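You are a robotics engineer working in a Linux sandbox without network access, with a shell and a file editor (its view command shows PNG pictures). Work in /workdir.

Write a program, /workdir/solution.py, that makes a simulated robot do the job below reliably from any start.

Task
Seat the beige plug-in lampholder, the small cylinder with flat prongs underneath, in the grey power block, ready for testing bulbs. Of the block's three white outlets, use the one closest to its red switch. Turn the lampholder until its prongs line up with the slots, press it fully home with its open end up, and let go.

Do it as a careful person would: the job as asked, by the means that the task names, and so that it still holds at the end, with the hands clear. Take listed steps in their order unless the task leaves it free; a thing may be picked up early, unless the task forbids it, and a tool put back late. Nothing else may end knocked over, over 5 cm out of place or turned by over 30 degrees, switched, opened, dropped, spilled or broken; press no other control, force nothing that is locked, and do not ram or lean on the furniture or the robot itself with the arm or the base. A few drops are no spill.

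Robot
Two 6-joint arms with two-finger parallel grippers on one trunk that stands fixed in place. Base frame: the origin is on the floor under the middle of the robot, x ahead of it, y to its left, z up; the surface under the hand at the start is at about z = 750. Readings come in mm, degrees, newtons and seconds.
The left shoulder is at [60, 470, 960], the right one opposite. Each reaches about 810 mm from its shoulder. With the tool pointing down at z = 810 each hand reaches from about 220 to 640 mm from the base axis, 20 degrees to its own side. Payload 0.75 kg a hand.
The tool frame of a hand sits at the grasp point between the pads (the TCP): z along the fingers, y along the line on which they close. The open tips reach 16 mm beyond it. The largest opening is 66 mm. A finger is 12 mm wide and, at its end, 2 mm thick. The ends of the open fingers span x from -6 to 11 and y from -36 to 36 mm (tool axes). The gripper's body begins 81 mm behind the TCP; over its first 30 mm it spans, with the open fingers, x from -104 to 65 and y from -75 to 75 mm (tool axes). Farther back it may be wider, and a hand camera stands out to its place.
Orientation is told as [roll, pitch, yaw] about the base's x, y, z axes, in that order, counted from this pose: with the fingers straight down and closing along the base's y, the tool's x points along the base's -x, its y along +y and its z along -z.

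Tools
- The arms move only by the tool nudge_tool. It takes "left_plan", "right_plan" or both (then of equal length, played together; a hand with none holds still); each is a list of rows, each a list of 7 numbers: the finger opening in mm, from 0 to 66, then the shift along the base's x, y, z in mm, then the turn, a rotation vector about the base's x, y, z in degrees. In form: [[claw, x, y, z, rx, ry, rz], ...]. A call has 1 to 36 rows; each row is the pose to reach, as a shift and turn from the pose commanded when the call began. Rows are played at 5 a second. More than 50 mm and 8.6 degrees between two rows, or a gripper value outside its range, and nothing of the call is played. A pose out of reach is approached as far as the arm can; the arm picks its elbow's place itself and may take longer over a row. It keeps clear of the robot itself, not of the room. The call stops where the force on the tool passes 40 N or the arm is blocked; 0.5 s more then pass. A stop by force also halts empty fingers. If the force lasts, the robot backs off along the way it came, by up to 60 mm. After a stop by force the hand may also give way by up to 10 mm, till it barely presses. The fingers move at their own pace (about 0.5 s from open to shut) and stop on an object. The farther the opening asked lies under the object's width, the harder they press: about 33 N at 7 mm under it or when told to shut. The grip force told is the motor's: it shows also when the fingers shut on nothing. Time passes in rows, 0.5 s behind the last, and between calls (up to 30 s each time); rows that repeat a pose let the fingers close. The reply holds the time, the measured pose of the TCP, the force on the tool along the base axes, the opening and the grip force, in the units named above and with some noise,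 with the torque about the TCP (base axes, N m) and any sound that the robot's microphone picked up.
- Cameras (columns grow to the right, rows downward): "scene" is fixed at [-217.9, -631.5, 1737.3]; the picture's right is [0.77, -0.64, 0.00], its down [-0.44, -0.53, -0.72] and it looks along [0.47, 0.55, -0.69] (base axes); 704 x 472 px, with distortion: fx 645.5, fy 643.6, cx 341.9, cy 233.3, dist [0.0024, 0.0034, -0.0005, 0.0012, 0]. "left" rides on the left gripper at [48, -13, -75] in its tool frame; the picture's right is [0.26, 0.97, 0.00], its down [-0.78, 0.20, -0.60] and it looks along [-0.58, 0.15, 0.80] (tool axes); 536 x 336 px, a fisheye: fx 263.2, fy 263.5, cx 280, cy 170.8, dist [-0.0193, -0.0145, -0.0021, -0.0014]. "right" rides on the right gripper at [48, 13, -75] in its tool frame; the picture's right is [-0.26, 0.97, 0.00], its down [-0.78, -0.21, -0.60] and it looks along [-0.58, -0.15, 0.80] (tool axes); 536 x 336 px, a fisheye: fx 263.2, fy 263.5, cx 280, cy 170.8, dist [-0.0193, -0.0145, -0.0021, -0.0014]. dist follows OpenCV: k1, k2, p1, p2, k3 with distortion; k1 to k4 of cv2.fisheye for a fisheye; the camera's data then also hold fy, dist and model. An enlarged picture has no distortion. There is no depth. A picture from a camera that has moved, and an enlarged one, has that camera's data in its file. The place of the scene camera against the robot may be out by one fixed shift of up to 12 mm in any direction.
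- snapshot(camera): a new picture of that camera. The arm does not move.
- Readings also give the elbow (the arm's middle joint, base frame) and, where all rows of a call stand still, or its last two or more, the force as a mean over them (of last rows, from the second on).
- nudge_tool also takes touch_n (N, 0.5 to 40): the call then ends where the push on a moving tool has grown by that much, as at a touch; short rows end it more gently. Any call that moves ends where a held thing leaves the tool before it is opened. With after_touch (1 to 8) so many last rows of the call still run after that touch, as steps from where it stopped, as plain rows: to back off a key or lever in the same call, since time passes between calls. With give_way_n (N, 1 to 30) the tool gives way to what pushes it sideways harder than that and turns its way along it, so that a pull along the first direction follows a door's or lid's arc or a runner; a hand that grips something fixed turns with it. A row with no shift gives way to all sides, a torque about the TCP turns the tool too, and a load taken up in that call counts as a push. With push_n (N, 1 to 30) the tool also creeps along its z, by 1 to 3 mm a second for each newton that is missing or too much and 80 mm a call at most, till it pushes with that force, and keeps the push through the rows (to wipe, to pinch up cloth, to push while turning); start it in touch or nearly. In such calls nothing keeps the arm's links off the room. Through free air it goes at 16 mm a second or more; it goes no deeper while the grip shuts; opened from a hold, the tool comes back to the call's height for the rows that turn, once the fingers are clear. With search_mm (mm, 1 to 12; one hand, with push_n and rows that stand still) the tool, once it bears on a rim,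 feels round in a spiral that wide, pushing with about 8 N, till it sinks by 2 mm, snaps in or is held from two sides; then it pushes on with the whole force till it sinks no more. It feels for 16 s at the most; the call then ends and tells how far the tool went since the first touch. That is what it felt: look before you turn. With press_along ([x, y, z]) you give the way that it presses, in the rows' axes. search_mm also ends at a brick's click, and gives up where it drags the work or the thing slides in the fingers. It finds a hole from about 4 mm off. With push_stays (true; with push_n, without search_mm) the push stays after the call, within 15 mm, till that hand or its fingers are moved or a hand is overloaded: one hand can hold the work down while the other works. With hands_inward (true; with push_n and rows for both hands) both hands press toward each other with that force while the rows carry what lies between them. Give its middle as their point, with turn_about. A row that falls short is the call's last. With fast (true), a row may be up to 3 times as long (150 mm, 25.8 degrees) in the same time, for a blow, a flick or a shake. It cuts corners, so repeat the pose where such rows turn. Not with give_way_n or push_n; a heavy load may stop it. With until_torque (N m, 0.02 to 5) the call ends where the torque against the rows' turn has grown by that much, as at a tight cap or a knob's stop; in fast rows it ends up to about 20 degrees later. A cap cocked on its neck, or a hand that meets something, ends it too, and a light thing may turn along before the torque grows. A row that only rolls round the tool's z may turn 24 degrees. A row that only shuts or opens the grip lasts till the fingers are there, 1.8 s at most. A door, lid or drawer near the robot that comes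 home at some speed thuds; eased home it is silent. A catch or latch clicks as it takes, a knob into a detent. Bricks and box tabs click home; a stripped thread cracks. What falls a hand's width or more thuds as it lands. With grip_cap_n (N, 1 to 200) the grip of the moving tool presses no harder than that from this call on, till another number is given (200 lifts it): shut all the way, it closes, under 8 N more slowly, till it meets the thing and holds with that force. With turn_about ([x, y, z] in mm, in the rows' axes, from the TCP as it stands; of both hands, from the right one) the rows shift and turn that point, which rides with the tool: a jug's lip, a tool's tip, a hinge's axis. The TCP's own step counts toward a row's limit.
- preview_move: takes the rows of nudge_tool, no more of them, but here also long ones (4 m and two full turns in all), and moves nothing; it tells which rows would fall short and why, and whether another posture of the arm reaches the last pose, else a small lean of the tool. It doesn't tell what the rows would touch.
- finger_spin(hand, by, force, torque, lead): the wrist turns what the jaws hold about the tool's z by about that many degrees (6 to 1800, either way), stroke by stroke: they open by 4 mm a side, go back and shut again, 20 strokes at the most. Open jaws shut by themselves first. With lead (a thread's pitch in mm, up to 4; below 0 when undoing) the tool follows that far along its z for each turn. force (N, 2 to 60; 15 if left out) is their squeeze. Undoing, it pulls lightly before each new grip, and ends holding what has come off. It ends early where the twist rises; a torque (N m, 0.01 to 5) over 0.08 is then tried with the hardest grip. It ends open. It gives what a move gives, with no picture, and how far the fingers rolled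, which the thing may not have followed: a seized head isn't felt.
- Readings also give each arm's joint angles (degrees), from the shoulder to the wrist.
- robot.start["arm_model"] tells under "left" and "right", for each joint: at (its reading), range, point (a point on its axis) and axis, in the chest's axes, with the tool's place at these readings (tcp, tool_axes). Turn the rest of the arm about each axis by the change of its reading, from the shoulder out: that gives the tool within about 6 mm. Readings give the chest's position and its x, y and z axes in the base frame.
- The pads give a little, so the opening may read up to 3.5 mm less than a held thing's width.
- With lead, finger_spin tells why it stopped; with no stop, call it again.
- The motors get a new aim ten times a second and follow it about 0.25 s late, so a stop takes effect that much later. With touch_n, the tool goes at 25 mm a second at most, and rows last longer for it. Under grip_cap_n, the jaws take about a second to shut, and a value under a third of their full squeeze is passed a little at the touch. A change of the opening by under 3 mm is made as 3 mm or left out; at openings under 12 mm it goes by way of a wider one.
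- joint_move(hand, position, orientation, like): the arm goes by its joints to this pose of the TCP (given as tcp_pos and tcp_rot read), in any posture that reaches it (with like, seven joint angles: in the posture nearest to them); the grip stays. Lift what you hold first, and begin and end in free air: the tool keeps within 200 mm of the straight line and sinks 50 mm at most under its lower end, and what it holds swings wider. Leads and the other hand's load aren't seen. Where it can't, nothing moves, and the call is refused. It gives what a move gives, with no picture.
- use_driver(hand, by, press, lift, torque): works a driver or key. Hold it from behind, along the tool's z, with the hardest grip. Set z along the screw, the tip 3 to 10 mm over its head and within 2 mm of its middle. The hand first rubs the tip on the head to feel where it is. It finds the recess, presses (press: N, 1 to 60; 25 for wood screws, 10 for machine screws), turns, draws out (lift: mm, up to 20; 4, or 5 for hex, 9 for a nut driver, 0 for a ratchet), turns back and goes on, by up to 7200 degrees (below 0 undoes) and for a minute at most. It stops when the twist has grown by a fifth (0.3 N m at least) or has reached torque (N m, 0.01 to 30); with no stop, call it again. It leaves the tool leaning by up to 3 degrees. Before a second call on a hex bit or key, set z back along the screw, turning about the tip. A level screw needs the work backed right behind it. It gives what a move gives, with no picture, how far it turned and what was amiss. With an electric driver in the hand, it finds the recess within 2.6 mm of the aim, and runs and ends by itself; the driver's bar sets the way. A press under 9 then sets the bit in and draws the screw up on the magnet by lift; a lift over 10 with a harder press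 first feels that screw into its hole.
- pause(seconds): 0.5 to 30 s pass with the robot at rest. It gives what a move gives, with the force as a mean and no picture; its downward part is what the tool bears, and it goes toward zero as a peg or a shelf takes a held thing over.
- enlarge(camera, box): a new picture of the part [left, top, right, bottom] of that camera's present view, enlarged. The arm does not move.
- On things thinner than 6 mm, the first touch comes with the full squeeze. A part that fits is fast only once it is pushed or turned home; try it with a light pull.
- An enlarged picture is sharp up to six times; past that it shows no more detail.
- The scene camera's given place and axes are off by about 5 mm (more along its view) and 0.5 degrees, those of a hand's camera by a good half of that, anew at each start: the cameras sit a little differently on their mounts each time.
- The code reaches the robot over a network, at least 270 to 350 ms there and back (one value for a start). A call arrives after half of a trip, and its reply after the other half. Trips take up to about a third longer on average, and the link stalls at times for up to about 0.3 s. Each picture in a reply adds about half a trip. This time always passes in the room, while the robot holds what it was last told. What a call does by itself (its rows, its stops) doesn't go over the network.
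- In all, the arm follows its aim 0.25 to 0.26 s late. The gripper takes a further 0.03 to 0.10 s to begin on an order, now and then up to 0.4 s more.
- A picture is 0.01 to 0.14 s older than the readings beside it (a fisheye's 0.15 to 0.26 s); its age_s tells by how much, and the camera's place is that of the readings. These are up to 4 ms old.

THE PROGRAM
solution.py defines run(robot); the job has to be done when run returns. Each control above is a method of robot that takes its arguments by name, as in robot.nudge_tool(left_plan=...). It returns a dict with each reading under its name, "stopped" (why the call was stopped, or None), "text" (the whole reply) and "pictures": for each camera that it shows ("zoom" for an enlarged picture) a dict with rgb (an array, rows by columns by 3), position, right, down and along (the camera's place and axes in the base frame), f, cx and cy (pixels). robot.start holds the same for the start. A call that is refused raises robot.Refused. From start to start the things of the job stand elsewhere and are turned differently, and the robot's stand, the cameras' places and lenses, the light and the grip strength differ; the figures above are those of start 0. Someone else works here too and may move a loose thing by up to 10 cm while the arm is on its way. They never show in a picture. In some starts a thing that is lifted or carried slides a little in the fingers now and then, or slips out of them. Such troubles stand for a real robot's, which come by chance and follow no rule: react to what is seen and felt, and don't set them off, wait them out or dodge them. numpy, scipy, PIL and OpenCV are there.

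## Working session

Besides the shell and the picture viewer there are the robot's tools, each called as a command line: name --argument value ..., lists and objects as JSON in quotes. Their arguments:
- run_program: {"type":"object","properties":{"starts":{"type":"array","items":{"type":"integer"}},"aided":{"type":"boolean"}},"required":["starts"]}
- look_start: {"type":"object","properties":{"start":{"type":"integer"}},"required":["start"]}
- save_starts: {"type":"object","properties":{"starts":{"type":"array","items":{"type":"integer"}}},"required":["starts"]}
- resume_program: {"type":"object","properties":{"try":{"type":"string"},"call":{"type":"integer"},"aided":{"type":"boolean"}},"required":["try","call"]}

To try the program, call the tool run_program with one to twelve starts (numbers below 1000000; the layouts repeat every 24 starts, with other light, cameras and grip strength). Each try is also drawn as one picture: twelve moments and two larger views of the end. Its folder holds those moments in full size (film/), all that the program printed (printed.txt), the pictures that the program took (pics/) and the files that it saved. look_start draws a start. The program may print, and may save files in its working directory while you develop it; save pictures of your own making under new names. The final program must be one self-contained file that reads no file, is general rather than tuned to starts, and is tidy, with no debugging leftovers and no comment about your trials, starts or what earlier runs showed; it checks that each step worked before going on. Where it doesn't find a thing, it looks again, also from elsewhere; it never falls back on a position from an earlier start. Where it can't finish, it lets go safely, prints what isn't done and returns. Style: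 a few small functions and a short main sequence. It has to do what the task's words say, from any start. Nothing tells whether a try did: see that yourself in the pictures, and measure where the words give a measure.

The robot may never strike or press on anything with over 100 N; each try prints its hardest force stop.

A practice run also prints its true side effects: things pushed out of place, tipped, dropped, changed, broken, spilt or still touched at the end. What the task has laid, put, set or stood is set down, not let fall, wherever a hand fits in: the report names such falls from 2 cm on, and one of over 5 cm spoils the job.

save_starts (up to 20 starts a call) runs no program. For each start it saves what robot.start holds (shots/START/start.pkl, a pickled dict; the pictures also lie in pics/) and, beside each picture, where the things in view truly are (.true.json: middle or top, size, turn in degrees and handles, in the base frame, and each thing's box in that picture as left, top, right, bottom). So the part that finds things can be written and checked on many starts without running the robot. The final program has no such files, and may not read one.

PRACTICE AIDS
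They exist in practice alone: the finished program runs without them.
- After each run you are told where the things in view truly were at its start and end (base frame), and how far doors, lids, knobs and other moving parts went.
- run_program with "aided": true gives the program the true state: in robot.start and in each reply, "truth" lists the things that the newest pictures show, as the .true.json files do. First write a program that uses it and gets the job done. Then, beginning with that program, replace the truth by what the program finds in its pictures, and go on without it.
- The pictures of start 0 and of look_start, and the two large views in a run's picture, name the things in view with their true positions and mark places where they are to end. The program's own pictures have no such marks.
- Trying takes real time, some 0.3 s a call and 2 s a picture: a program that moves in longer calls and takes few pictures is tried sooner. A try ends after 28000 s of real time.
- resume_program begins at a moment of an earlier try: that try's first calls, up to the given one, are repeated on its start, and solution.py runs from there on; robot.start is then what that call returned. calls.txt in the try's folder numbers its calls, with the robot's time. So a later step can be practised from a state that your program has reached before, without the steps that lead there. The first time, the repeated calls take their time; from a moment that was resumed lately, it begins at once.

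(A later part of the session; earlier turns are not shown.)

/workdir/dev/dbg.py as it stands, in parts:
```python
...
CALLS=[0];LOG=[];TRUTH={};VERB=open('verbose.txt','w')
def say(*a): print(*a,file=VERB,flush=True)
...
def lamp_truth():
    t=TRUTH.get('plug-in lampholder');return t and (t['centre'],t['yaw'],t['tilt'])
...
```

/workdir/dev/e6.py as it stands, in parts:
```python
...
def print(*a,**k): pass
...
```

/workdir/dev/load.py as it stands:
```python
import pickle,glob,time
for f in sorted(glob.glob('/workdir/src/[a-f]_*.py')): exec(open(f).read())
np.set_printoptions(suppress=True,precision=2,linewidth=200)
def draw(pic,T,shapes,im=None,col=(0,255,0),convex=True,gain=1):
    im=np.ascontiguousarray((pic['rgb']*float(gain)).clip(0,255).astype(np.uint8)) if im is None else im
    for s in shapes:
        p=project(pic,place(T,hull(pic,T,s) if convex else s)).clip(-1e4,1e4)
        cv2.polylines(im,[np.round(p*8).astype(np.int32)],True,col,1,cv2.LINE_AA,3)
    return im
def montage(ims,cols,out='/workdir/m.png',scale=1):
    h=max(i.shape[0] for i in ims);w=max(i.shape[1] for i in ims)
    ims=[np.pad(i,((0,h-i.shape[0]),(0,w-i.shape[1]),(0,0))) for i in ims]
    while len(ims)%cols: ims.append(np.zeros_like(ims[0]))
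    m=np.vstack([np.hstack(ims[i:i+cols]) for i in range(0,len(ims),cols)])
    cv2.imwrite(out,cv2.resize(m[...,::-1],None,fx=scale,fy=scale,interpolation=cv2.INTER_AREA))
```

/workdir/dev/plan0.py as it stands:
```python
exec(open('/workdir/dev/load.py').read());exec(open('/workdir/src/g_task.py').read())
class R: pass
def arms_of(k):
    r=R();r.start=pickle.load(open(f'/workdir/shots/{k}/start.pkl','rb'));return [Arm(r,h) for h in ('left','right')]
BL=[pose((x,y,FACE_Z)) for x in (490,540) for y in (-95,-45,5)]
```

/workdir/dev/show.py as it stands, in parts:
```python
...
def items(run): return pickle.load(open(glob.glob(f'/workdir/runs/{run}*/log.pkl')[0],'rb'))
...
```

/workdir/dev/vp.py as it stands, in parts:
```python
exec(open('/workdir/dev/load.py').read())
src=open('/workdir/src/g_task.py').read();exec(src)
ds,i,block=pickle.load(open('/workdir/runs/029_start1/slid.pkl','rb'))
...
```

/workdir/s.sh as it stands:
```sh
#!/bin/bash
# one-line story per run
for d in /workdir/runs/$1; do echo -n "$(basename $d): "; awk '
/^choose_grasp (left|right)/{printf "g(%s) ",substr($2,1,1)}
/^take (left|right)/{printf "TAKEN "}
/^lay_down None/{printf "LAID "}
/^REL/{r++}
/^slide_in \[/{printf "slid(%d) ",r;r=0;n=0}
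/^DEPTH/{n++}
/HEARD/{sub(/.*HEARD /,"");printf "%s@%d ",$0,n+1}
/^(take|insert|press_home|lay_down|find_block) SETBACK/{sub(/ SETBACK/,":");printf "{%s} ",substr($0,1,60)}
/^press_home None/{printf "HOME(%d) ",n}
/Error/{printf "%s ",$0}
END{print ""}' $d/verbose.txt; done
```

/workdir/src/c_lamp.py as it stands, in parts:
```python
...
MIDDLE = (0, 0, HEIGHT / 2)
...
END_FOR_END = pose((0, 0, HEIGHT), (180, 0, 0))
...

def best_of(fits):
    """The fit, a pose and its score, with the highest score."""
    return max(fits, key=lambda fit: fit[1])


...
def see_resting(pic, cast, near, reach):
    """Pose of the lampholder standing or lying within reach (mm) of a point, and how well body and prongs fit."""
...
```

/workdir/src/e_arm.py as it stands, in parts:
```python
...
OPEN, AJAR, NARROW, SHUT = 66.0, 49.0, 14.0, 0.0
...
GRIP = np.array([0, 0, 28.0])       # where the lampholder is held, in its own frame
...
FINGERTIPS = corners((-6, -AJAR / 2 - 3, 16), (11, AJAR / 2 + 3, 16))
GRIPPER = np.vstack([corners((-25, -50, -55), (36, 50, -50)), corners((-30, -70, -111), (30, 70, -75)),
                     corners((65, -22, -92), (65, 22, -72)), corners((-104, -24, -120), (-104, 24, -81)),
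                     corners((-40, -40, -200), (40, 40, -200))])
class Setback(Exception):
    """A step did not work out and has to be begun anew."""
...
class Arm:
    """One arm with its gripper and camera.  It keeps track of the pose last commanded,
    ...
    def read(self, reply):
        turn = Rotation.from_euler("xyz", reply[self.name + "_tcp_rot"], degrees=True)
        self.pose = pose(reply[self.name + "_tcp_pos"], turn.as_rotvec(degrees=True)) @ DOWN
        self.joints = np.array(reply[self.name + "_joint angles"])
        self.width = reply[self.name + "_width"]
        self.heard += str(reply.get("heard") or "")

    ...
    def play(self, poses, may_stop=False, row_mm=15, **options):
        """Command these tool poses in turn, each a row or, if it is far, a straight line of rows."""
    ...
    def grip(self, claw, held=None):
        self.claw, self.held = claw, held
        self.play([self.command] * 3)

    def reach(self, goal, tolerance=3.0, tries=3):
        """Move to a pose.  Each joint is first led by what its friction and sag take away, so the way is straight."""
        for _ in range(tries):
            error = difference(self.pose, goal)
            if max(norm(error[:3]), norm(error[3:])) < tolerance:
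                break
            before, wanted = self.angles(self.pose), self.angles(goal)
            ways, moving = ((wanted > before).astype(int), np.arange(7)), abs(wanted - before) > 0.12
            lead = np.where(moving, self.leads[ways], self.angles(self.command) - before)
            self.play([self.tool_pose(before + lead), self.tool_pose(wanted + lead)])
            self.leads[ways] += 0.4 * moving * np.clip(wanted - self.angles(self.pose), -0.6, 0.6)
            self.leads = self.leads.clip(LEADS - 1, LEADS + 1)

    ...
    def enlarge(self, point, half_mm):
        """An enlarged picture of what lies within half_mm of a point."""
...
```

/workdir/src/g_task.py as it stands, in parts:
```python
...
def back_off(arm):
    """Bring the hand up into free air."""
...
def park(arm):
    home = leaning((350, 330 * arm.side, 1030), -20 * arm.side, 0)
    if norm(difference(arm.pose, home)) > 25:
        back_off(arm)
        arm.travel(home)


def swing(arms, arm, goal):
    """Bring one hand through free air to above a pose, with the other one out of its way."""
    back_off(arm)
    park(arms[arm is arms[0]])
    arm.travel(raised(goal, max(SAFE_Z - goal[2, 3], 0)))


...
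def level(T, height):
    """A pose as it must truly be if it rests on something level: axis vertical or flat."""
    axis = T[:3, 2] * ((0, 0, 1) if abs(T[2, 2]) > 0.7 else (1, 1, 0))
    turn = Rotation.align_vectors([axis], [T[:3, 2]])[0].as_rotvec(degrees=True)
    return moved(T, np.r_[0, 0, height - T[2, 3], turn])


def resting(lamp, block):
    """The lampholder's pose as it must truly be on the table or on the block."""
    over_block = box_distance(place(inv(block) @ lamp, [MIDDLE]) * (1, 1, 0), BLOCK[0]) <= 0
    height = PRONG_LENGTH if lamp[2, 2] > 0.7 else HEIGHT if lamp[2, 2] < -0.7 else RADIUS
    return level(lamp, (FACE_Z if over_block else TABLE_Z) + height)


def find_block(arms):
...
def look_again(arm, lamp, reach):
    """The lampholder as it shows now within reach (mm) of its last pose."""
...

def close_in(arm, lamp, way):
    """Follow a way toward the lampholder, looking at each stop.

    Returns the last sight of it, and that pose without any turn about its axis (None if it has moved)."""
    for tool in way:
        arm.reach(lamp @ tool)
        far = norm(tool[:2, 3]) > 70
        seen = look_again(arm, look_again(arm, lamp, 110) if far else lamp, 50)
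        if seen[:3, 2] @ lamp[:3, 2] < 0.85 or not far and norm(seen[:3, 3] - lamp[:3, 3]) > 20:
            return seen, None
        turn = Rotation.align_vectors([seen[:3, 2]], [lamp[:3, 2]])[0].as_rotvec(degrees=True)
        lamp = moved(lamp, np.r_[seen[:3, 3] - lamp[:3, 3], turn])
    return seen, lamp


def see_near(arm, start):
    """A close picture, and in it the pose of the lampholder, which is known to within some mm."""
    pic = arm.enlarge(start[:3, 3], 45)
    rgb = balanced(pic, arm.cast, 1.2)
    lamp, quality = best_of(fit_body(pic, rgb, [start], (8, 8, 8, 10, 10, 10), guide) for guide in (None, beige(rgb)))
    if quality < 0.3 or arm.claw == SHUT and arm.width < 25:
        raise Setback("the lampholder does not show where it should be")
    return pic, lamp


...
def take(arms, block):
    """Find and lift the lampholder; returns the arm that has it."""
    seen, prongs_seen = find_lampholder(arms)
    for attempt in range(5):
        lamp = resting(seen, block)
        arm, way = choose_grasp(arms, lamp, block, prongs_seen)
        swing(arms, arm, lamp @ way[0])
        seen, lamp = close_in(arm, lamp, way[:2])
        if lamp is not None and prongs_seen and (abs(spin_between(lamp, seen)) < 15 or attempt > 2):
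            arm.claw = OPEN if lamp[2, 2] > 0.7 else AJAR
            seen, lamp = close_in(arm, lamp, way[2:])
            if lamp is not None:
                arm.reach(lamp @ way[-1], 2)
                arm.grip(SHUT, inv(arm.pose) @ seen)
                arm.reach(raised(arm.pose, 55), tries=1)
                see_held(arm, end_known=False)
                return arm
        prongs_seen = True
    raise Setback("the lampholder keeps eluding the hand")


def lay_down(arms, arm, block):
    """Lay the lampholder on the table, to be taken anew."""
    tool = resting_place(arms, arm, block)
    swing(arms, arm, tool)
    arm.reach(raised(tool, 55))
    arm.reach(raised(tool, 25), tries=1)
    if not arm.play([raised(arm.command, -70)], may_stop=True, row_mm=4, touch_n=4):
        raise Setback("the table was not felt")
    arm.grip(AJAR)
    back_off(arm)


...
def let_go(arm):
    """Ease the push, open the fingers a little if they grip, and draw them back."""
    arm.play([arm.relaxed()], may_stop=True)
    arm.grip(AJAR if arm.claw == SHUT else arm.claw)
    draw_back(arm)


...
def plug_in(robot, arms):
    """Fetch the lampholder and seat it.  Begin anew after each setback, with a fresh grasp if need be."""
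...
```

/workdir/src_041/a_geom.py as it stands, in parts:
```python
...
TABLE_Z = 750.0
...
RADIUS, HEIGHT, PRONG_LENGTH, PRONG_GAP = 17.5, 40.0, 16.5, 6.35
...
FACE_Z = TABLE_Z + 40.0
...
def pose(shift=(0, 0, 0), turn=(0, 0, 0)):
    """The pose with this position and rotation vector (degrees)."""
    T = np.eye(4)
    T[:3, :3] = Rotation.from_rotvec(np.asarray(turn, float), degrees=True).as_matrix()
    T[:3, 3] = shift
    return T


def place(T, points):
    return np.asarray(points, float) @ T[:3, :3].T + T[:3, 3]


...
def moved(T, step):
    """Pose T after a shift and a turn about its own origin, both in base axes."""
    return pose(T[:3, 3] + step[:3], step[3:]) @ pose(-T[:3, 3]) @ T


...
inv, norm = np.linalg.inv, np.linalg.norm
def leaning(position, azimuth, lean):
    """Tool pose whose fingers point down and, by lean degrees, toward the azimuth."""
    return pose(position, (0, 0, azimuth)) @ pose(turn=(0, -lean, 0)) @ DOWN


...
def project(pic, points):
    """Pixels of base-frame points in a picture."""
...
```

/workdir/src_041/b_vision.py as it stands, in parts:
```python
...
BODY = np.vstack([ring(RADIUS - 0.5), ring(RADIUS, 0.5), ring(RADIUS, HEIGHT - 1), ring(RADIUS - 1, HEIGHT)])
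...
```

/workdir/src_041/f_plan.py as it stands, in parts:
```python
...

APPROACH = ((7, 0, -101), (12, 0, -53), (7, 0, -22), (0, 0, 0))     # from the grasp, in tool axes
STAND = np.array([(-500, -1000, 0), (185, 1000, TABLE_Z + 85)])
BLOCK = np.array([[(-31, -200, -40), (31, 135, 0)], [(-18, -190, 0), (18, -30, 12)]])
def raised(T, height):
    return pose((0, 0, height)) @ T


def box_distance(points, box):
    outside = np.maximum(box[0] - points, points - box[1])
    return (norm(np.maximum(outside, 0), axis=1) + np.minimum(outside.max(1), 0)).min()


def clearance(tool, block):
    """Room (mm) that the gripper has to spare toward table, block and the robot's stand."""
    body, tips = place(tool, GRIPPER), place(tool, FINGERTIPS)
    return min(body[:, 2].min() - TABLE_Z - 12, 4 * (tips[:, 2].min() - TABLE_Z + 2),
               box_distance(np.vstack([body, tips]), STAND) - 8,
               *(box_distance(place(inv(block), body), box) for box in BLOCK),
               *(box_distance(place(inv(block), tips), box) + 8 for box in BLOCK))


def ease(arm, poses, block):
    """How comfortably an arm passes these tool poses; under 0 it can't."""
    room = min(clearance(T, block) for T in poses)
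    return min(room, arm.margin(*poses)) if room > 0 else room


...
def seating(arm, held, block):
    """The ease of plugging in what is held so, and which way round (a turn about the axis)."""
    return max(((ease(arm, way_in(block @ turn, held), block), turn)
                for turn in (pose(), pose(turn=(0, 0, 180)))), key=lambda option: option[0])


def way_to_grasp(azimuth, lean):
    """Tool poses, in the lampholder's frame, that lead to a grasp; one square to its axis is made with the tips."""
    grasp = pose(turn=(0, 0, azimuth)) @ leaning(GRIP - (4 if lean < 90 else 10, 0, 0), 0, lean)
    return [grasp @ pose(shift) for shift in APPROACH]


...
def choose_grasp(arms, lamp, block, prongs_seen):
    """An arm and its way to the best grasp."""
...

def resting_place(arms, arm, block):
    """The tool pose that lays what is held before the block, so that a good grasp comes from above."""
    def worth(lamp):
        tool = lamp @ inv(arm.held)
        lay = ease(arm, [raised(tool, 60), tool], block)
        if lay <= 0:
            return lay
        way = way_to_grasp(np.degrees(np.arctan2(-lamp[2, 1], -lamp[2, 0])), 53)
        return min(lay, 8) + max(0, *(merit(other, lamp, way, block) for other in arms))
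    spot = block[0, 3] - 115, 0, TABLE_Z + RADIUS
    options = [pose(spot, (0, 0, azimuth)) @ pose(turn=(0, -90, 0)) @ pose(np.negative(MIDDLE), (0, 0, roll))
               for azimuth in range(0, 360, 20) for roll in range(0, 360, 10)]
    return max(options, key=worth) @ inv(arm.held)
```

run_program --starts '[22,46,50,52,62,64]' --aided true

```text
start 22: the program ran to its end; ended at 118 s after 79 calls; force stops 0; side effects: none; picture: runs/043_start22/film.png
truly, at the start (base frame, mm): plug-in lampholder middle [316.0, 99.0, 778.0], turned 11.0 degrees; right bench outlet middle [490.0, -45.0, 781.0], turned -90.0 degrees; reset button middle [480.0, -84.0, 792.0], slid to -0.0 (shut 0.0, open 3.0); power block switch middle [490.0, -142.0, 794.0], turned to -12.0 degrees (shut -12.0, open 12.0); test button middle [500.0, -84.0, 792.0], slid to -0.0 (shut 0.0, open 3.0); dimmer knob middle [490.0, -213.0, 797.0], turned to 135.0 degrees (shut -135.0, open 135.0); pliers middle [433.0, -249.0, 758.0], turned 88.0 degrees; voltage pen button middle [588.0, -14.0, 770.0], slid to -0.0 (shut 0.0, open 2.0); insulating tape middle [500.0, -322.0, 759.0], turned -90.0 degrees; outlet tester middle [578.0, 159.0, 763.0], turned -107.0 degrees; cross screwdriver middle [595.0, -225.0, 765.0], turned -84.0 degrees; battery cap middle [575.0, 73.0, 759.0], turned 99.0 degrees; voltage pen middle [585.0, 0.0, 759.0], turned 99.0 degrees
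truly, at the end (base frame, mm): plug-in lampholder middle [491.0, -45.0, 803.0], turned 90.0 degrees; right bench outlet middle [490.0, -45.0, 781.0], turned -90.0 degrees; reset button middle [480.0, -84.0, 792.0], slid to -0.0 (shut 0.0, open 3.0); test button middle [500.0, -84.0, 792.0], slid to -0.0 (shut 0.0, open 3.0); voltage pen button middle [588.0, -14.0, 770.0], slid to -0.0 (shut 0.0, open 2.0); voltage pen middle [585.0, 0.0, 759.0], turned 99.0 degrees; power block switch middle [490.0, -142.0, 794.0], turned to -12.0 degrees (shut -12.0, open 12.0); outlet tester middle [578.0, 159.0, 763.0], turned -107.0 degrees; dimmer knob middle [490.0, -213.0, 797.0], turned to 135.0 degrees (shut -135.0, open 135.0); chrome cover plate middle [700.0, -80.0, 760.0], turned -90.0 degrees; pliers middle [433.0, -249.0, 758.0], turned 88.0 degrees; cross screwdriver middle [595.0, -225.0, 765.0], turned -84.0 degrees; insulating tape middle [500.0, -322.0, 759.0], turned -90.0 degrees; sponge middle [600.0, -520.0, 816.0]; parts dish middle [840.0, 45.0, 771.0], turned -90.0 degrees; warm white globe bulb middle [855.0, -127.0, 802.0], turned 180.0 degrees
truly, parts that move: reset button slides from 0 (shut) to 3 (open) mm: -0 at the start, -0 to -0 on the way, -0 at the end; power block switch turns from -12 (shut) to 12 (open) degrees: -12 at the start, -12 to -12 on the way, -12 at the end; test button slides from 0 (shut) to 3 (open) mm: -0 at the start, -0 to -0 on the way, -0 at the end; dimmer knob turns from -135 (shut) to 135 (open) degrees: 135 at the start, 135 to 135 on the way, 135 at the end; voltage pen button slides from 0 (shut) to 2 (open) mm: -0 at the start, -0 to -0 on the way, -0 at the end; fourth lampholder turns from -2 (shut) to 2 (open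) degrees: 0 at the start, 0 to 0 on the way, 0 at the end
The lampholder is plugged in.

start 46: the program ran to its end; ended at 117 s after 77 calls; force stops 0; side effects: none; picture: runs/043_start46/film.png
truly, at the start (base frame, mm): plug-in lampholder middle [316.0, 99.0, 778.0], turned 11.0 degrees; right bench outlet middle [490.0, -45.0, 781.0], turned -90.0 degrees; reset button middle [480.0, -84.0, 792.0], slid to -0.0 (shut 0.0, open 3.0); power block switch middle [490.0, -142.0, 794.0], turned to -12.0 degrees (shut -12.0, open 12.0); test button middle [500.0, -84.0, 792.0], slid to -0.0 (shut 0.0, open 3.0); dimmer knob middle [490.0, -213.0, 797.0], turned to 135.0 degrees (shut -135.0, open 135.0); pliers middle [433.0, -249.0, 758.0], turned 88.0 degrees; outlet tester middle [578.0, 159.0, 763.0], turned -107.0 degrees; insulating tape middle [500.0, -322.0, 759.0], turned -90.0 degrees; voltage pen middle [585.0, 0.0, 759.0], turned 99.0 degrees; cross screwdriver middle [595.0, -225.0, 765.0], turned -84.0 degrees; fourth lampholder middle [529.0, 453.0, 767.0], turned to 0.0 degrees (shut -2.0, open 2.0); split cord end middle [438.0, 538.0, 752.0], turned -90.0 degrees; extension cord middle [442.0, 538.0, 754.0]; chrome cover plate middle [700.0, -80.0, 760.0], turned -90.0 degrees; mounting crossbar middle [625.0, 459.0, 751.0], turned -111.0 degrees
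truly, at the end (base frame, mm): plug-in lampholder middle [490.0, -45.0, 803.0], turned 86.0 degrees; right bench outlet middle [490.0, -45.0, 781.0], turned -90.0 degrees; reset button middle [480.0, -84.0, 792.0], slid to -0.0 (shut 0.0, open 3.0); test button middle [500.0, -84.0, 792.0], slid to -0.0 (shut 0.0, open 3.0); power block switch middle [490.0, -142.0, 794.0], turned to -12.0 degrees (shut -12.0, open 12.0); voltage pen button middle [588.0, -14.0, 770.0], slid to -0.0 (shut 0.0, open 2.0); voltage pen middle [585.0, 0.0, 759.0], turned 99.0 degrees; battery cap middle [575.0, 73.0, 759.0], turned 99.0 degrees; dimmer knob middle [490.0, -213.0, 797.0], turned to 135.0 degrees (shut -135.0, open 135.0); outlet tester middle [578.0, 159.0, 763.0], turned -107.0 degrees; pliers middle [433.0, -249.0, 758.0], turned 88.0 degrees; cross screwdriver middle [595.0, -225.0, 765.0], turned -84.0 degrees; insulating tape middle [500.0, -322.0, 759.0], turned -90.0 degrees; chrome cover plate middle [700.0, -80.0, 760.0], turned -90.0 degrees; sponge middle [600.0, -520.0, 816.0]; parts dish middle [840.0, 45.0, 771.0], turned -90.0 degrees
truly, parts that move: reset button slides from 0 (shut) to 3 (open) mm: -0 at the start, -0 to -0 on the way, -0 at the end; power block switch turns from -12 (shut) to 12 (open) degrees: -12 at the start, -12 to -12 on the way, -12 at the end; test button slides from 0 (shut) to 3 (open) mm: -0 at the start, -0 to -0 on the way, -0 at the end; dimmer knob turns from -135 (shut) to 135 (open) degrees: 135 at the start, 135 to 135 on the way, 135 at the end; fourth lampholder turns from -2 (shut) to 2 (open) degrees: 0 at the start, 0 to 0 on the way, 0 at the end; voltage pen button slides from 0 (shut) to 2 (open) mm: -0 at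 the start, -0 to -0 on the way, -0 at the end
The lampholder is plugged in.

start 50: the program ran to its end; ended at 120 s after 74 calls; force stops 0; side effects: none; picture: runs/043_start50/film.png
truly, at the start (base frame, mm): plug-in lampholder middle [229.0, 37.0, 778.0], turned 173.0 degrees; right bench outlet middle [540.0, -95.0, 781.0], turned -90.0 degrees; outlet tester middle [628.0, 109.0, 763.0], turned -107.0 degrees; fourth lampholder middle [579.0, 403.0, 767.0], turned to 0.0 degrees (shut -2.0, open 2.0); reset button middle [530.0, -134.0, 792.0], slid to -0.0 (shut 0.0, open 3.0); test button middle [550.0, -134.0, 792.0], slid to -0.0 (shut 0.0, open 3.0); voltage pen middle [635.0, -50.0, 759.0], turned 99.0 degrees; power block switch middle [540.0, -192.0, 794.0], turned to -12.0 degrees (shut -12.0, open 12.0); extension cord middle [492.0, 488.0, 754.0]; dimmer knob middle [540.0, -263.0, 797.0], turned to 135.0 degrees (shut -135.0, open 135.0); pliers middle [483.0, -299.0, 758.0], turned 88.0 degrees; mounting crossbar middle [675.0, 409.0, 751.0], turned -111.0 degrees; neutral cord tail middle [481.0, 535.0, 753.0]; extension cord plug middle [556.0, 512.0, 760.0], turned -121.0 degrees
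truly, at the end (base frame, mm): plug-in lampholder middle [540.0, -95.0, 802.0], turned 89.0 degrees; right bench outlet middle [540.0, -95.0, 781.0], turned -90.0 degrees; reset button middle [530.0, -134.0, 792.0], slid to -0.0 (shut 0.0, open 3.0); test button middle [550.0, -134.0, 792.0], slid to -0.0 (shut 0.0, open 3.0); power block switch middle [540.0, -192.0, 794.0], turned to -12.0 degrees (shut -12.0, open 12.0); dimmer knob middle [540.0, -263.0, 797.0], turned to 135.0 degrees (shut -135.0, open 135.0); voltage pen button middle [638.0, -64.0, 770.0], slid to -0.0 (shut 0.0, open 2.0); voltage pen middle [635.0, -50.0, 759.0], turned 99.0 degrees; pliers middle [483.0, -299.0, 758.0], turned 88.0 degrees; cross screwdriver middle [645.0, -275.0, 765.0], turned -84.0 degrees; battery cap middle [625.0, 23.0, 759.0], turned 99.0 degrees; insulating tape middle [550.0, -372.0, 759.0], turned -90.0 degrees; chrome cover plate middle [750.0, -130.0, 760.0], turned -90.0 degrees; outlet tester middle [628.0, 109.0, 763.0], turned -107.0 degrees; extension cord middle [492.0, 488.0, 754.0]; fourth lampholder middle [579.0, 403.0, 767.0], turned to 0.0 degrees (shut -2.0, open 2.0)
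truly, parts that move: fourth lampholder turns from -2 (shut) to 2 (open) degrees: 0 at the start, 0 to 0 on the way, 0 at the end; reset button slides from 0 (shut) to 3 (open) mm: -0 at the start, -0 to -0 on the way, -0 at the end; test button slides from 0 (shut) to 3 (open) mm: -0 at the start, -0 to -0 on the way, -0 at the end; power block switch turns from -12 (shut) to 12 (open) degrees: -12 at the start, -12 to -12 on the way, -12 at the end; dimmer knob turns from -135 (shut) to 135 (open) degrees: 135 at the start, 135 to 135 on the way, 135 at the end; third lampholder turns from -2 (shut) to 2 (open) degrees: 0 at the start, 0 to 0 on the way, 0 at the end; voltage pen button slides from 0 (shut) to 2 (open) mm: -0 at the start, -0 to -0 on the way, -0 at the end
The lampholder is plugged in.

start 52: the program ran to its end; ended at 122 s after 81 calls; force stops 0; side effects: none; picture: runs/043_start52/film.png
truly, at the start (base frame, mm): plug-in lampholder middle [348.0, 67.0, 778.0], turned 150.0 degrees; right bench outlet middle [490.0, -45.0, 781.0], turned -90.0 degrees; reset button middle [480.0, -84.0, 792.0], slid to -0.0 (shut 0.0, open 3.0); test button middle [500.0, -84.0, 792.0], slid to -0.0 (shut 0.0, open 3.0); power block switch middle [490.0, -142.0, 794.0], turned to -12.0 degrees (shut -12.0, open 12.0); battery cap middle [575.0, 73.0, 759.0], turned 99.0 degrees; outlet tester middle [578.0, 159.0, 763.0], turned -107.0 degrees; dimmer knob middle [490.0, -213.0, 797.0], turned to 135.0 degrees (shut -135.0, open 135.0); voltage pen middle [585.0, 0.0, 759.0], turned 99.0 degrees; voltage pen button middle [588.0, -14.0, 770.0], slid to -0.0 (shut 0.0, open 2.0); pliers middle [433.0, -249.0, 758.0], turned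 88.0 degrees
truly, at the end (base frame, mm): plug-in lampholder middle [489.0, -45.0, 803.0], turned -93.0 degrees; right bench outlet middle [490.0, -45.0, 781.0], turned -90.0 degrees; reset button middle [480.0, -84.0, 792.0], slid to -0.0 (shut 0.0, open 3.0); test button middle [500.0, -84.0, 792.0], slid to -0.0 (shut 0.0, open 3.0); power block switch middle [490.0, -142.0, 794.0], turned to -12.0 degrees (shut -12.0, open 12.0); voltage pen button middle [588.0, -14.0, 770.0], slid to -0.0 (shut 0.0, open 2.0); voltage pen middle [585.0, 0.0, 759.0], turned 99.0 degrees; dimmer knob middle [490.0, -213.0, 797.0], turned to 135.0 degrees (shut -135.0, open 135.0); battery cap middle [575.0, 73.0, 759.0], turned 99.0 degrees; pliers middle [433.0, -249.0, 758.0], turned 88.0 degrees; outlet tester middle [578.0, 159.0, 763.0], turned -107.0 degrees; cross screwdriver middle [595.0, -225.0, 765.0], turned -84.0 degrees; insulating tape middle [500.0, -322.0, 759.0], turned -90.0 degrees; chrome cover plate middle [700.0, -80.0, 760.0], turned -90.0 degrees; sponge middle [600.0, -520.0, 816.0]; parts dish middle [840.0, 45.0, 771.0], turned -90.0 degrees
truly, parts that move: reset button slides from 0 (shut) to 3 (open) mm: -0 at the start, -0 to -0 on the way, -0 at the end; test button slides from 0 (shut) to 3 (open) mm: -0 at the start, -0 to -0 on the way, -0 at the end; power block switch turns from -12 (shut) to 12 (open) degrees: -12 at the start, -12 to -12 on the way, -12 at the end; dimmer knob turns from -135 (shut) to 135 (open) degrees: 135 at the start, 135 to 135 on the way, 135 at the end; voltage pen button slides from 0 (shut) to 2 (open) mm: -0 at the start, -0 to -0 on the way, -0 at the end; fourth lampholder turns from -2 (shut) to 2 (open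) degrees: 0 at the start, 0 to 0 on the way, 0 at the end
The lampholder is plugged in.

start 62: the program ran to its end; ended at 166 s after 103 calls; force stops 0; side effects: none; picture: runs/043_start62/film.png
truly, at the start (base frame, mm): plug-in lampholder middle [232.0, 33.0, 778.0], turned 32.0 degrees; right bench outlet middle [490.0, -95.0, 781.0], turned -90.0 degrees; reset button middle [480.0, -134.0, 792.0], slid to -0.0 (shut 0.0, open 3.0); power block switch middle [490.0, -192.0, 794.0], turned to -12.0 degrees (shut -12.0, open 12.0); test button middle [500.0, -134.0, 792.0], slid to -0.0 (shut 0.0, open 3.0); dimmer knob middle [490.0, -263.0, 797.0], turned to 135.0 degrees (shut -135.0, open 135.0); pliers middle [433.0, -299.0, 758.0], turned 88.0 degrees; voltage pen button middle [588.0, -64.0, 770.0], slid to -0.0 (shut 0.0, open 2.0); cross screwdriver middle [595.0, -275.0, 765.0], turned -84.0 degrees; voltage pen middle [585.0, -50.0, 759.0], turned 99.0 degrees; insulating tape middle [500.0, -372.0, 759.0], turned -90.0 degrees; battery cap middle [575.0, 23.0, 759.0], turned 99.0 degrees; outlet tester middle [578.0, 109.0, 763.0], turned -107.0 degrees; chrome cover plate middle [700.0, -130.0, 760.0], turned -90.0 degrees
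truly, at the end (base frame, mm): plug-in lampholder middle [490.0, -96.0, 803.0], turned -89.0 degrees; right bench outlet middle [490.0, -95.0, 781.0], turned -90.0 degrees; reset button middle [480.0, -134.0, 792.0], slid to -0.0 (shut 0.0, open 3.0); test button middle [500.0, -134.0, 792.0], slid to -0.0 (shut 0.0, open 3.0); power block switch middle [490.0, -192.0, 794.0], turned to -12.0 degrees (shut -12.0, open 12.0); dimmer knob middle [490.0, -263.0, 797.0], turned to 135.0 degrees (shut -135.0, open 135.0); voltage pen button middle [588.0, -64.0, 770.0], slid to -0.0 (shut 0.0, open 2.0); voltage pen middle [585.0, -50.0, 759.0], turned 99.0 degrees; pliers middle [433.0, -299.0, 758.0], turned 88.0 degrees; cross screwdriver middle [595.0, -275.0, 765.0], turned -84.0 degrees; battery cap middle [575.0, 23.0, 759.0], turned 99.0 degrees; insulating tape middle [500.0, -372.0, 759.0], turned -90.0 degrees; chrome cover plate middle [700.0, -130.0, 760.0], turned -90.0 degrees; fourth lampholder middle [529.0, 403.0, 767.0], turned to 0.0 degrees (shut -2.0, open 2.0); extension cord middle [442.0, 488.0, 754.0]; outlet tester middle [578.0, 109.0, 763.0], turned -107.0 degrees
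truly, parts that move: reset button slides from 0 (shut) to 3 (open) mm: -0 at the start, -0 to -0 on the way, -0 at the end; power block switch turns from -12 (shut) to 12 (open) degrees: -12 at the start, -12 to -12 on the way, -12 at the end; test button slides from 0 (shut) to 3 (open) mm: -0 at the start, -0 to -0 on the way, -0 at the end; dimmer knob turns from -135 (shut) to 135 (open) degrees: 135 at the start, 135 to 135 on the way, 135 at the end; voltage pen button slides from 0 (shut) to 2 (open) mm: -0 at the start, -0 to -0 on the way, -0 at the end; fourth lampholder turns from -2 (shut) to 2 (open) degrees: 0 at the start, 0 to 0 on the way, 0 at the end; third lampholder turns from -2 (shut) to 2 (open) degrees: 0 at the start, 0 to 0 on the way, 0 at the end
The lampholder is plugged in.

start 64: the program ran to its end; ended at 120 s after 78 calls; force stops 0; side effects: none; picture: runs/043_start64/film.png
truly, at the start (base frame, mm): plug-in lampholder middle [461.0, -76.0, 778.0], turned 161.0 degrees; right bench outlet middle [540.0, -45.0, 781.0], turned -90.0 degrees; reset button middle [530.0, -84.0, 792.0], slid to -0.0 (shut 0.0, open 3.0); test button middle [550.0, -84.0, 792.0], slid to -0.0 (shut 0.0, open 3.0); power block switch middle [540.0, -142.0, 794.0], turned to -12.0 degrees (shut -12.0, open 12.0); battery cap middle [625.0, 73.0, 759.0], turned 99.0 degrees; outlet tester middle [628.0, 159.0, 763.0], turned -107.0 degrees; voltage pen middle [635.0, 0.0, 759.0], turned 99.0 degrees; voltage pen button middle [638.0, -14.0, 770.0], slid to -0.0 (shut 0.0, open 2.0); dimmer knob middle [540.0, -213.0, 797.0], turned to 135.0 degrees (shut -135.0, open 135.0); pliers middle [483.0, -249.0, 758.0], turned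 88.0 degrees
truly, at the end (base frame, mm): plug-in lampholder middle [540.0, -45.0, 803.0], turned 93.0 degrees; right bench outlet middle [540.0, -45.0, 781.0], turned -90.0 degrees; reset button middle [530.0, -84.0, 792.0], slid to -0.0 (shut 0.0, open 3.0); test button middle [550.0, -84.0, 792.0], slid to -0.0 (shut 0.0, open 3.0); power block switch middle [540.0, -142.0, 794.0], turned to -12.0 degrees (shut -12.0, open 12.0); dimmer knob middle [540.0, -213.0, 797.0], turned to 135.0 degrees (shut -135.0, open 135.0); voltage pen button middle [638.0, -14.0, 770.0], slid to -0.0 (shut 0.0, open 2.0); voltage pen middle [635.0, 0.0, 759.0], turned 99.0 degrees; pliers middle [483.0, -249.0, 758.0], turned 88.0 degrees; battery cap middle [625.0, 73.0, 759.0], turned 99.0 degrees; cross screwdriver middle [645.0, -225.0, 765.0], turned -84.0 degrees; insulating tape middle [550.0, -322.0, 759.0], turned -90.0 degrees; chrome cover plate middle [750.0, -80.0, 760.0], turned -90.0 degrees; outlet tester middle [628.0, 159.0, 763.0], turned -107.0 degrees; fourth lampholder middle [579.0, 453.0, 767.0], turned to 0.0 degrees (shut -2.0, open 2.0); extension cord middle [492.0, 538.0, 754.0]
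truly, parts that move: reset button slides from 0 (shut) to 3 (open) mm: -0 at the start, -0 to -0 on the way, -0 at the end; test button slides from 0 (shut) to 3 (open) mm: -0 at the start, -0 to -0 on the way, -0 at the end; power block switch turns from -12 (shut) to 12 (open) degrees: -12 at the start, -12 to -12 on the way, -12 at the end; voltage pen button slides from 0 (shut) to 2 (open) mm: -0 at the start, -0 to -0 on the way, -0 at the end; dimmer knob turns from -135 (shut) to 135 (open) degrees: 135 at the start, 135 to 135 on the way, 135 at the end; fourth lampholder turns from -2 (shut) to 2 (open) degrees: 0 at the start, 0 to 0 on the way, 0 at the end
The lampholder is plugged in.
```

```bash
cd /workdir && ./s.sh '043*'
```

```text
043_start22: g(l) g(l) TAKEN slid(3) snap@13 HOME(15) 
043_start46: g(l) g(l) TAKEN slid(3) snap@10 HOME(12) 
043_start50: g(l) g(r) TAKEN slid(3) snap@10 HOME(12) 
043_start52: g(l) g(l) TAKEN slid(3) snap@10 HOME(12) 
043_start62: g(l) g(r) TAKEN LAID g(r) TAKEN slid(3) snap@8 HOME(10) 
043_start64: g(r) g(r) TAKEN slid(3) snap@10 HOME(12) 
```

```bash
cd /workdir && python3 - <<'EOF'
import glob,re,numpy as np
n=0;tot=0
for f in sorted(glob.glob('runs/0[234]*/verbose.txt')):
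    run=f.split('/')[1];seq=[]
    for l in open(f):
        if re.match('take (left|right)',l) or 'held thing' in l: break
        if l.startswith('see_resting') and 'truth (' in l:
            t=eval(l.split('truth ')[1])
            if not seq or np.linalg.norm(np.subtract(seq[-1][0],t[0]))>6: seq.append(t)
    tot+=bool(seq)
    if len(seq)>1: n+=1;print(run,' -> '.join(f"{t[0][0]:.0f},{t[0][1]:.0f} y{t[1]:.0f} t{t[2]}" for t in seq))
print(n,tot)
EOF
cat dev/plan2.py
```

```text
022_start4 348,67 y150 t0 -> 340,160 y150 t90
026_start1 225,-52 y27 t0 -> 215,-85 y31 t90
026_start4 348,67 y150 t0 -> 331,118 y145 t90
028_start1 225,-52 y27 t0 -> 214,-93 y59 t90
028_start4 348,67 y150 t0 -> 378,164 y120 t90
029_start1 225,-52 y27 t0 -> 319,-66 y0 t90
029_start2 229,37 y173 t0 -> 269,-4 y163 t90
033_start10 385,167 y-40 t0 -> 339,199 y35 t90
033_start8 367,94 y-129 t0 -> 395,79 y-116 t90
033_start9 332,71 y-57 t0 -> 360,-22 y110 t90 -> 363,-30 y111 t90
034_start14 232,33 y32 t0 -> 222,-18 y73 t90 -> 231,-14 y-157 t90
035_start15 375,-35 y-112 t0 -> 350,-36 y-118 t90
035_start16 461,-76 y161 t0 -> 453,29 y-28 t90
038_start22 316,99 y11 t0 -> 332,84 y4 t90
042_start22 316,99 y11 t0 -> 205,80 y96 t90
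042_start28 348,67 y150 t0 -> 267,144 y-122 t90
043_start52 348,67 y150 t0 -> 311,110 y151 t0
17 52
import sys
exec(open('/workdir/dev/plan0.py').read())
from multiprocessing import Pool
from collections import Counter
A=arms_of(7)
if 'pos' in sys.argv:
    _p=Arm.postures
    Arm.postures=lambda s,T:_p(s,T)[:1]
def one(seed):
    r=np.random.default_rng(seed);block=BL[r.integers(6)]
    x,y=r.uniform(220,block[0,3]-62),r.uniform(-170,230)
    if seed%2: lamp=pose((x,y,TABLE_Z+RADIUS),(0,0,r.uniform(0,360)))@pose(turn=(0,90,0))@pose((0,0,-20),(0,0,r.uniform(0,180)))
    else: lamp=pose((x,y,TABLE_Z+PRONG_LENGTH),(0,0,r.uniform(0,360)))
    out=['lying' if seed%2 else 'standing']
    for n in range(4):
        try: arm,way=choose_grasp(A,lamp,block,True)
        except Setback: return out+['none'],(round(x),round(y),lamp[:2,2].round(1),block[:2,3]),0
        held=inv(way[-1]);e,turn=seating(arm,held,block);tools=[lamp@T for T in way]
        if e>0:
            q=arm.angles(block@turn@inv(held))
            return out+['seat'],round(e),q[5],np.degrees(np.arccos(-(block@inv(held))[2,2]))
        arm.held=held;tool=resting_place(A,arm,block);out.append('lay' if ease(arm,[raised(tool,60),tool],block)>0 else 'badlay')
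        lamp=resting(tool@held,block)
    return out,0,0
if __name__=='__main__':
    t=time.time();R=Pool(2).map(one,range(120));print(Counter(' '.join(r[0]) for r in R),time.time()-t)
    S=[r for r in R if r[0][-1]=='seat']
    print([r[1] for r in R if r[0][-1]=='none']);print('ease',np.percentile([r[1] for r in S],[5,10,25,50]),'q5',np.percentile([r[2] for r in S],[0,5,10,25,50,90]),Counter(round(r[3]) for r in S))
```

```bash
cd /workdir && python3 - <<'EOF'
exec(open('/workdir/dev/load.py').read())
L=pickle.load(open('/workdir/runs/042_start22/log.pkl','rb'))
E=[e for e in L if e[0]=='see_resting']
ims=[]
for k in (6,9,12):
    pic,cast,near,reach=E[k][1];T,q,p=see_resting(pic,cast,near,reach)
    im=draw(pic,T,[BODY],gain=2)
    # wall frame: from the lamp's mouth, lamp truly along -x
    ax=T[:3,2];side=np.cross((0,0,1),ax);side/=norm(side);up=np.cross(ax,side)
    ax2=np.cos(np.radians(6))*ax+np.sin(np.radians(6))*side*0
    for h,c in ((0,(255,0,0)),(40,(255,255,0)),(60,(0,255,255)),(85,(255,0,255))):
        P=place(T,(0,0,41))+(h-17.5)*up+np.linspace(-60,60,13)[:,None]*side
        cv2.polylines(im,[project(pic,P).astype(np.int32)],False,c,1)
    ims.append(np.ascontiguousarray(im[::-1,::-1]));print(T[:3,3],T[:3,2],q,pic['position'])
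montage(ims,3,scale=.8)
EOF
```

```text
[223.24  83.72 773.  ] [-1.   -0.06 -0.04] 0.7418485565327888 [ 300.1  -75.4 1088.5]
[229.64  84.75 749.79] [-1.   -0.07 -0.04] 0.5902875138991716 [ 286.6   68.  1093.2]
[224.19  81.09 762.57] [-1.   -0.03  0.01] 0.7792611997528661 [232.7  47.4 952.7]
```

View /workdir/m.png

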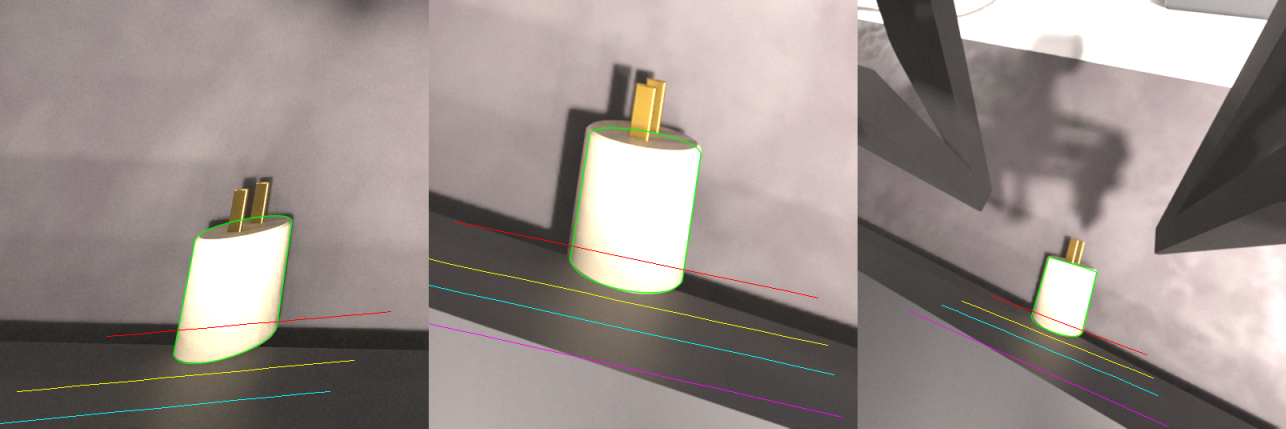

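```bash
cd /workdir && cat > dev/plan3.py <<'EOF'
import sys
exec(open('/workdir/dev/plan0.py').read())
from multiprocessing import Pool
A=arms_of(7);block=BL[0]
def one(c):
    x,y,az=c
    if az is None: lamp=pose((x,y,TABLE_Z+PRONG_LENGTH),(0,0,30))
    else: lamp=pose((x,y,TABLE_Z+RADIUS),(0,0,az))@pose(turn=(0,90,0))@pose((0,0,-20),(0,0,40))
    try: arm,way=choose_grasp(A,lamp,block,True)
    except Setback: return '  -'
    return '%3d'%ease(arm,[lamp@T for T in way],block)
if __name__=='__main__':
    print(block[:3,3],block[:3,1]);azs=[None,0,30,60,90,120,150,180]
    P=Pool(2)
    for y in (-80,60):
        for x in (195,205,215,225,235,block[0,3]-70,block[0,3]-60,block[0,3]-50):
            print(y,x,*P.map(one,[(x,y,a) for a in azs]))
EOF
python3 dev/plan3.py
```

```text
[490. -95. 790.] [0. 1. 0.]
-80 195   -   -   -   -   -   -   -   -
-80 205   0   1   -   -   -   -   -   3
-80 215   9   9   1   -   -   -   1  13
-80 225  14   9   9   3   4   3   2  20
-80 235  14   9   9   8  14   9   9  25
-80 420.0  23   3  17  15   6   9   9   9
-80 430.0  22  21  14   7   5   8   9   9
-80 440.0  12  17   8   2   0   2   4   9
60 195   -   -   -   -   -   -   -   -
60 205   0   1   -   -   -   -   -   3
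60 215   6   9   1   -   -   -   1  13
60 225   7   9   9   3   4   3   2  20
60 235  14   9   9   8  14   9   9  24
60 420.0  11  20   3   9   9   7   5   9
60 430.0  10  21   9   9   9   7   5   9
60 440.0  10  17   7   8   9   6   4   9
```

```bash
cd /workdir && cp -r src src_043 && python3 - <<'EOF'
def sub(f,a,b):
    s=open(f).read(); assert s.count(a)==1,(f,a); open(f,'w').write(s.replace(a,b))
s=open('src/f_plan.py').read()
sub('src/f_plan.py',s[s.index('def way_to_grasp'):s.index('def resting_place')],'''def way_to(grasp, azimuth):
    """Tool poses, in the lampholder's frame, that lead to a grasp from one side."""
    return [pose(turn=(0, 0, azimuth)) @ grasp @ pose(shift) for shift in APPROACH]


def merit(arm, lamp, way, block, prongs_seen=True):
    """Under 0 for a grasp that can't be had, over 100 for one that also suits plugging in."""
    take = ease(arm, [lamp @ T for T in way], block)
    seat = seating(arm, inv(way[-1]), block)[0] if prongs_seen and take > 0 else take
    return 100 + min(take, seat, 20) + 0.05 * (take + seat) if min(take, seat) > 2 else min(take, 20)


def choose_grasp(arms, lamp, block, prongs_seen):
    """An arm and its way to the best grasp."""
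    def options(grasp):
        for end, azimuth in itertools.product((pose(), END_FOR_END), range(0, 360, 5)):
            way = [end @ T for T in way_to(grasp, azimuth)]
            if (lamp @ way[-1])[2, 2] < -0.3 and clearance(lamp @ way[-1], block) > 0:
                yield from (((arm, way), merit(arm, lamp, way, block, prongs_seen)) for arm in arms)
    # Leaning fingers suit plugging in; upright ones can turn a lying lampholder farthest.
    roomy = [(choice, score - 0.4 * abs(lean - (53 if score > 100 else 90)))
             for lean, grasp in SIDE_GRASPS.items() for choice, score in options(grasp) if score > 2]
    possible = roomy or [(choice, score) for grasp in (END_GRASP, *SIDE_GRASPS.values())
                         for choice, score in options(grasp) if score > 0]
    if not possible:
        raise Setback("no arm can reach the lampholder")
    return best_of(possible)[0]


''')
sub('src/f_plan.py','''way = way_to_grasp(np.degrees(np.arctan2(-lamp[2, 1], -lamp[2, 0])), 53)''','''way = way_to(SIDE_GRASPS[53], np.degrees(np.arctan2(-lamp[2, 1], -lamp[2, 0])))''')
sub('src/f_plan.py','''APPROACH = (''','''# Tool poses in the lampholder's frame, by the fingers' lean from its axis.  Square grasps are made with the tips.
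SIDE_GRASPS = {lean: leaning(GRIP - (4 if lean < 90 else 10, 0, 0), 0, lean) for lean in (53, 47, 60, 70, 90)}
END_GRASP = leaning((-24, 0, HEIGHT / 2), 0, 90) @ pose(turn=(0, 0, 90))    # for when it lies along a wall
APPROACH = (''')
sub('src/f_plan.py','''    body, tips = place(tool, GRIPPER), place(tool, FINGERTIPS)
    return min(body[:, 2].min() - TABLE_Z - 12, 4 * (tips[:, 2].min() - TABLE_Z + 2),
               box_distance(np.vstack([body, tips]), STAND) - 8,
''','''    body, tips = place(tool, GRIPPER), place(tool, FINGERTIPS)
    stand = box_distance(np.vstack([body, tips]), STAND)
    return min(body[:, 2].min() - TABLE_Z - 12, 4 * (tips[:, 2].min() - TABLE_Z + 2), max(stand - 16, stand / 8),
''')
sub('src/f_plan.py','(185, 1000, TABLE_Z + 85)','(177, 1000, TABLE_Z + 85)')
sub('src/c_lamp.py','''    """The fit, a pose and its score, with the highest score."""
    return max(fits, key=lambda fit: fit[1])
''','''    """Of pairs of a thing and its score, the one with the highest score."""
    return max(scored, key=lambda pair: pair[1])
''')
sub('src/c_lamp.py','def best_of(fits)','def best_of(scored)')
sub('src/g_task.py','''            arm.claw = OPEN if lamp[2, 2] > 0.7 else AJAR
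''','''            by_ends = abs(way[-1][2, 1]) > 0.5
            arm.claw = OPEN if lamp[2, 2] > 0.7 or by_ends else AJAR
''')
sub('src/g_task.py','''    arm.grip(AJAR)
    back_off(arm)''','''    arm.release()
    back_off(arm)''')
sub('src/g_task.py','''    arm.grip(AJAR if arm.claw == SHUT else arm.claw)
''','''    arm.release()
''')
sub('src/g_task.py','''"""Ease the push, open the fingers a little if they grip, and draw them back."""''','''"""Ease the push, release the lampholder and draw the fingers back."""''')
sub('src/e_arm.py','''    def reach(self''','''    def release(self):
        """Open the fingers a little if they grip."""
        self.grip(min(self.width + 15, OPEN) if self.claw == SHUT else self.claw)

    def reach(self''')
sub('dev/plan3.py',"return '%3d'%ease(arm,[lamp@T for T in way],block)","return '%4.1f'%ease(arm,[lamp@T for T in way],block)+('e' if abs(way[-1][2,1])>.5 else ' ')")
sub('dev/plan3.py',"return '  -'","return '   - '")
sub('dev/plan3.py',"(195,205,215,225,235,block[0,3]-70,block[0,3]-60,block[0,3]-50)","(185,195,205,215,225,block[0,3]-45)")
EOF
python3 dev/plan3.py
```

```text
[490. -95. 790.] [0. 1. 0.]
-80 185    -     -     -     -   1.4e    -     -     - 
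-80 195  0.8   1.2     -   0.9e  5.1e  0.9e    -   1.2 
-80 205  2.0   2.2   1.1   2.1e 13.4e  2.1e  1.1   3.3 
-80 215  9.6   9.5   2.0  10.2e 21.7e  8.6e  2.0  12.1 
-80 225 14.1   9.5   9.2   3.0   4.5   2.5   2.2  16.8 
-80 445.0  9.6  12.0   5.3  10.2e 23.4e 10.2e  5.7   9.5 
60 185    -     -     -     -   1.4e    -     -     - 
60 195  0.8   1.2     -   0.9e  4.3e  0.9e    -   1.2 
60 205  2.0   2.2   1.1   2.1e 12.8e  2.1e  1.1   3.3 
60 215  6.2   9.5   2.0   9.5e 20.2e 10.2e  2.0  12.1 
60 225  7.5   9.5   9.2   3.0   4.5   2.5   2.2  16.8 
60 445.0  8.3  12.4   6.9   5.4   9.5   7.2   4.9   9.5 
```

```bash
cd /workdir && python3 - <<'EOF'
def sub(f,a,b):
    s=open(f).read(); assert s.count(a)==1,(f,a); open(f,'w').write(s.replace(a,b))
sub('src/f_plan.py','''    return min(body[:, 2].min() - TABLE_Z - 12, 4 * (tips[:, 2].min() - TABLE_Z + 2), max(stand - 16, stand / 8),
''','''    return min(body[:, 2].min() - TABLE_Z - 12, 4 * (tips[:, 2].min() - TABLE_Z + 2),
               stand, max(stand - 16, stand / 8),       # close to the stand only if need be
''')
sub('src/g_task.py','''    return level(lamp, (FACE_Z if over_block else TABLE_Z) + height)''','''    lamp = level(lamp, (FACE_Z if over_block else TABLE_Z) + height)
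    return pose((max(0, STAND[1, 0] - place(lamp, BODY)[:, 0].min()), 0, 0)) @ lamp''')
sub('src/g_task.py','''"""The lampholder's pose as it must truly be on the table or on the block."""''','''"""The lampholder's pose as it must truly be: on the table or the block, and before the robot's stand."""''')
s=open('src/g_task.py').read()
sub('src/g_task.py',s[s.index('def close_in'):s.index('def see_near')],'''def close_in(arm, lamp, block, way, stops):
    """Go to these stops of a way toward the lampholder, looking at each.

    Returns the last sight of it, and that pose without any turn about its axis (None if the way no longer suits)."""
    for stop in stops:
        arm.reach(lamp @ way[stop])
        seen = look_again(arm, lamp if stop else look_again(arm, lamp, 110), 50)
        if seen[:3, 2] @ lamp[:3, 2] < 0.85 or stop and norm(seen[:3, 3] - lamp[:3, 3]) > 20:
            return seen, None
        turn = Rotation.align_vectors([seen[:3, 2]], [lamp[:3, 2]])[0].as_rotvec(degrees=True)
        lamp = moved(lamp, np.r_[seen[:3, 3] - lamp[:3, 3], turn])
        if stop < 2 and ease(arm, [resting(lamp, block) @ T for T in way], block) < -4:
            return seen, None
    return seen, lamp


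''')
sub('src/g_task.py','close_in(arm, lamp, way[:2])','close_in(arm, lamp, block, way, (0, 1))')
sub('src/g_task.py','close_in(arm, lamp, way[2:])','close_in(arm, lamp, block, way, (2, 3))')
EOF
cat > dev/e_wall.py <<'EOF'


def true_lamp(arm):
    arm.enlarge(arm.pose[:3, 3], 100)
    return lamp_truth()


def run(robot):
    """Lay the lampholder near the stand, shove it there, then do the job."""
    arms = [Arm(robot, "left"), Arm(robot, "right")]
    block = find_block(arms)
    arm = take(arms, block)
    az = ANGLES[int(abs(robot.start['left_tcp_pos'][0] * 10)) % len(ANGLES)]
    opts = [pose((232, y, TABLE_Z + RADIUS), (0, 0, a)) @ pose(turn=(0, -90, 0)) @ pose(np.negative(MIDDLE), (0, 0, roll)) @ inv(arm.held)
            for y in (-60, 0, 60) for a in (az, az + 180, -az, 180 - az) for roll in range(0, 360, 10)]
    tool = max(opts, key=lambda T: ease(arm, [raised(T, 60), T], block))
    globals()['resting_place'], keep = (lambda *a: tool), resting_place
    lamp = tool @ arm.held
    lay_down(arms, arm, block)
    globals()['resting_place'] = keep
    say('LAID', az, true_lamp(arm))
    c = np.array(lamp_truth()[0])
    start = leaning((c[0] + 60, c[1] + 0, TABLE_Z + 26), 0, -20)
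    swing(arms, arm, start)
    arm.grip(20.)
    arm.reach(raised(start, 40))
    m = place(look_again(arm, lamp, 90), MIDDLE)
    start[:3, 3] = m + (55, 0, 8)
    arm.reach(start)
    start[:3, 3] = m + (20 - (c[0] - 197), 0, 8)
    arm.play([start], may_stop=True, row_mm=2.5, touch_n=6)
    back_off(arm)
    say('WALL', true_lamp(arm), 'call', CALLS[0])
    print('WALL', az, lamp_truth(), 'call', CALLS[0])
    for a in arms: park(a)
    RUN0(robot, arms)


def RUN0(robot, arms):
    try:
        plug_in(robot, arms)
        print("The lampholder is plugged in.")
    except Setback as trouble:
        print("Not done:", trouble)
    for arm in arms:
        back_off(arm)
ANGLES = (90, 60, 90, 35)
EOF
./mk.sh dev/e_wall.py
```

```text
(no output)
```

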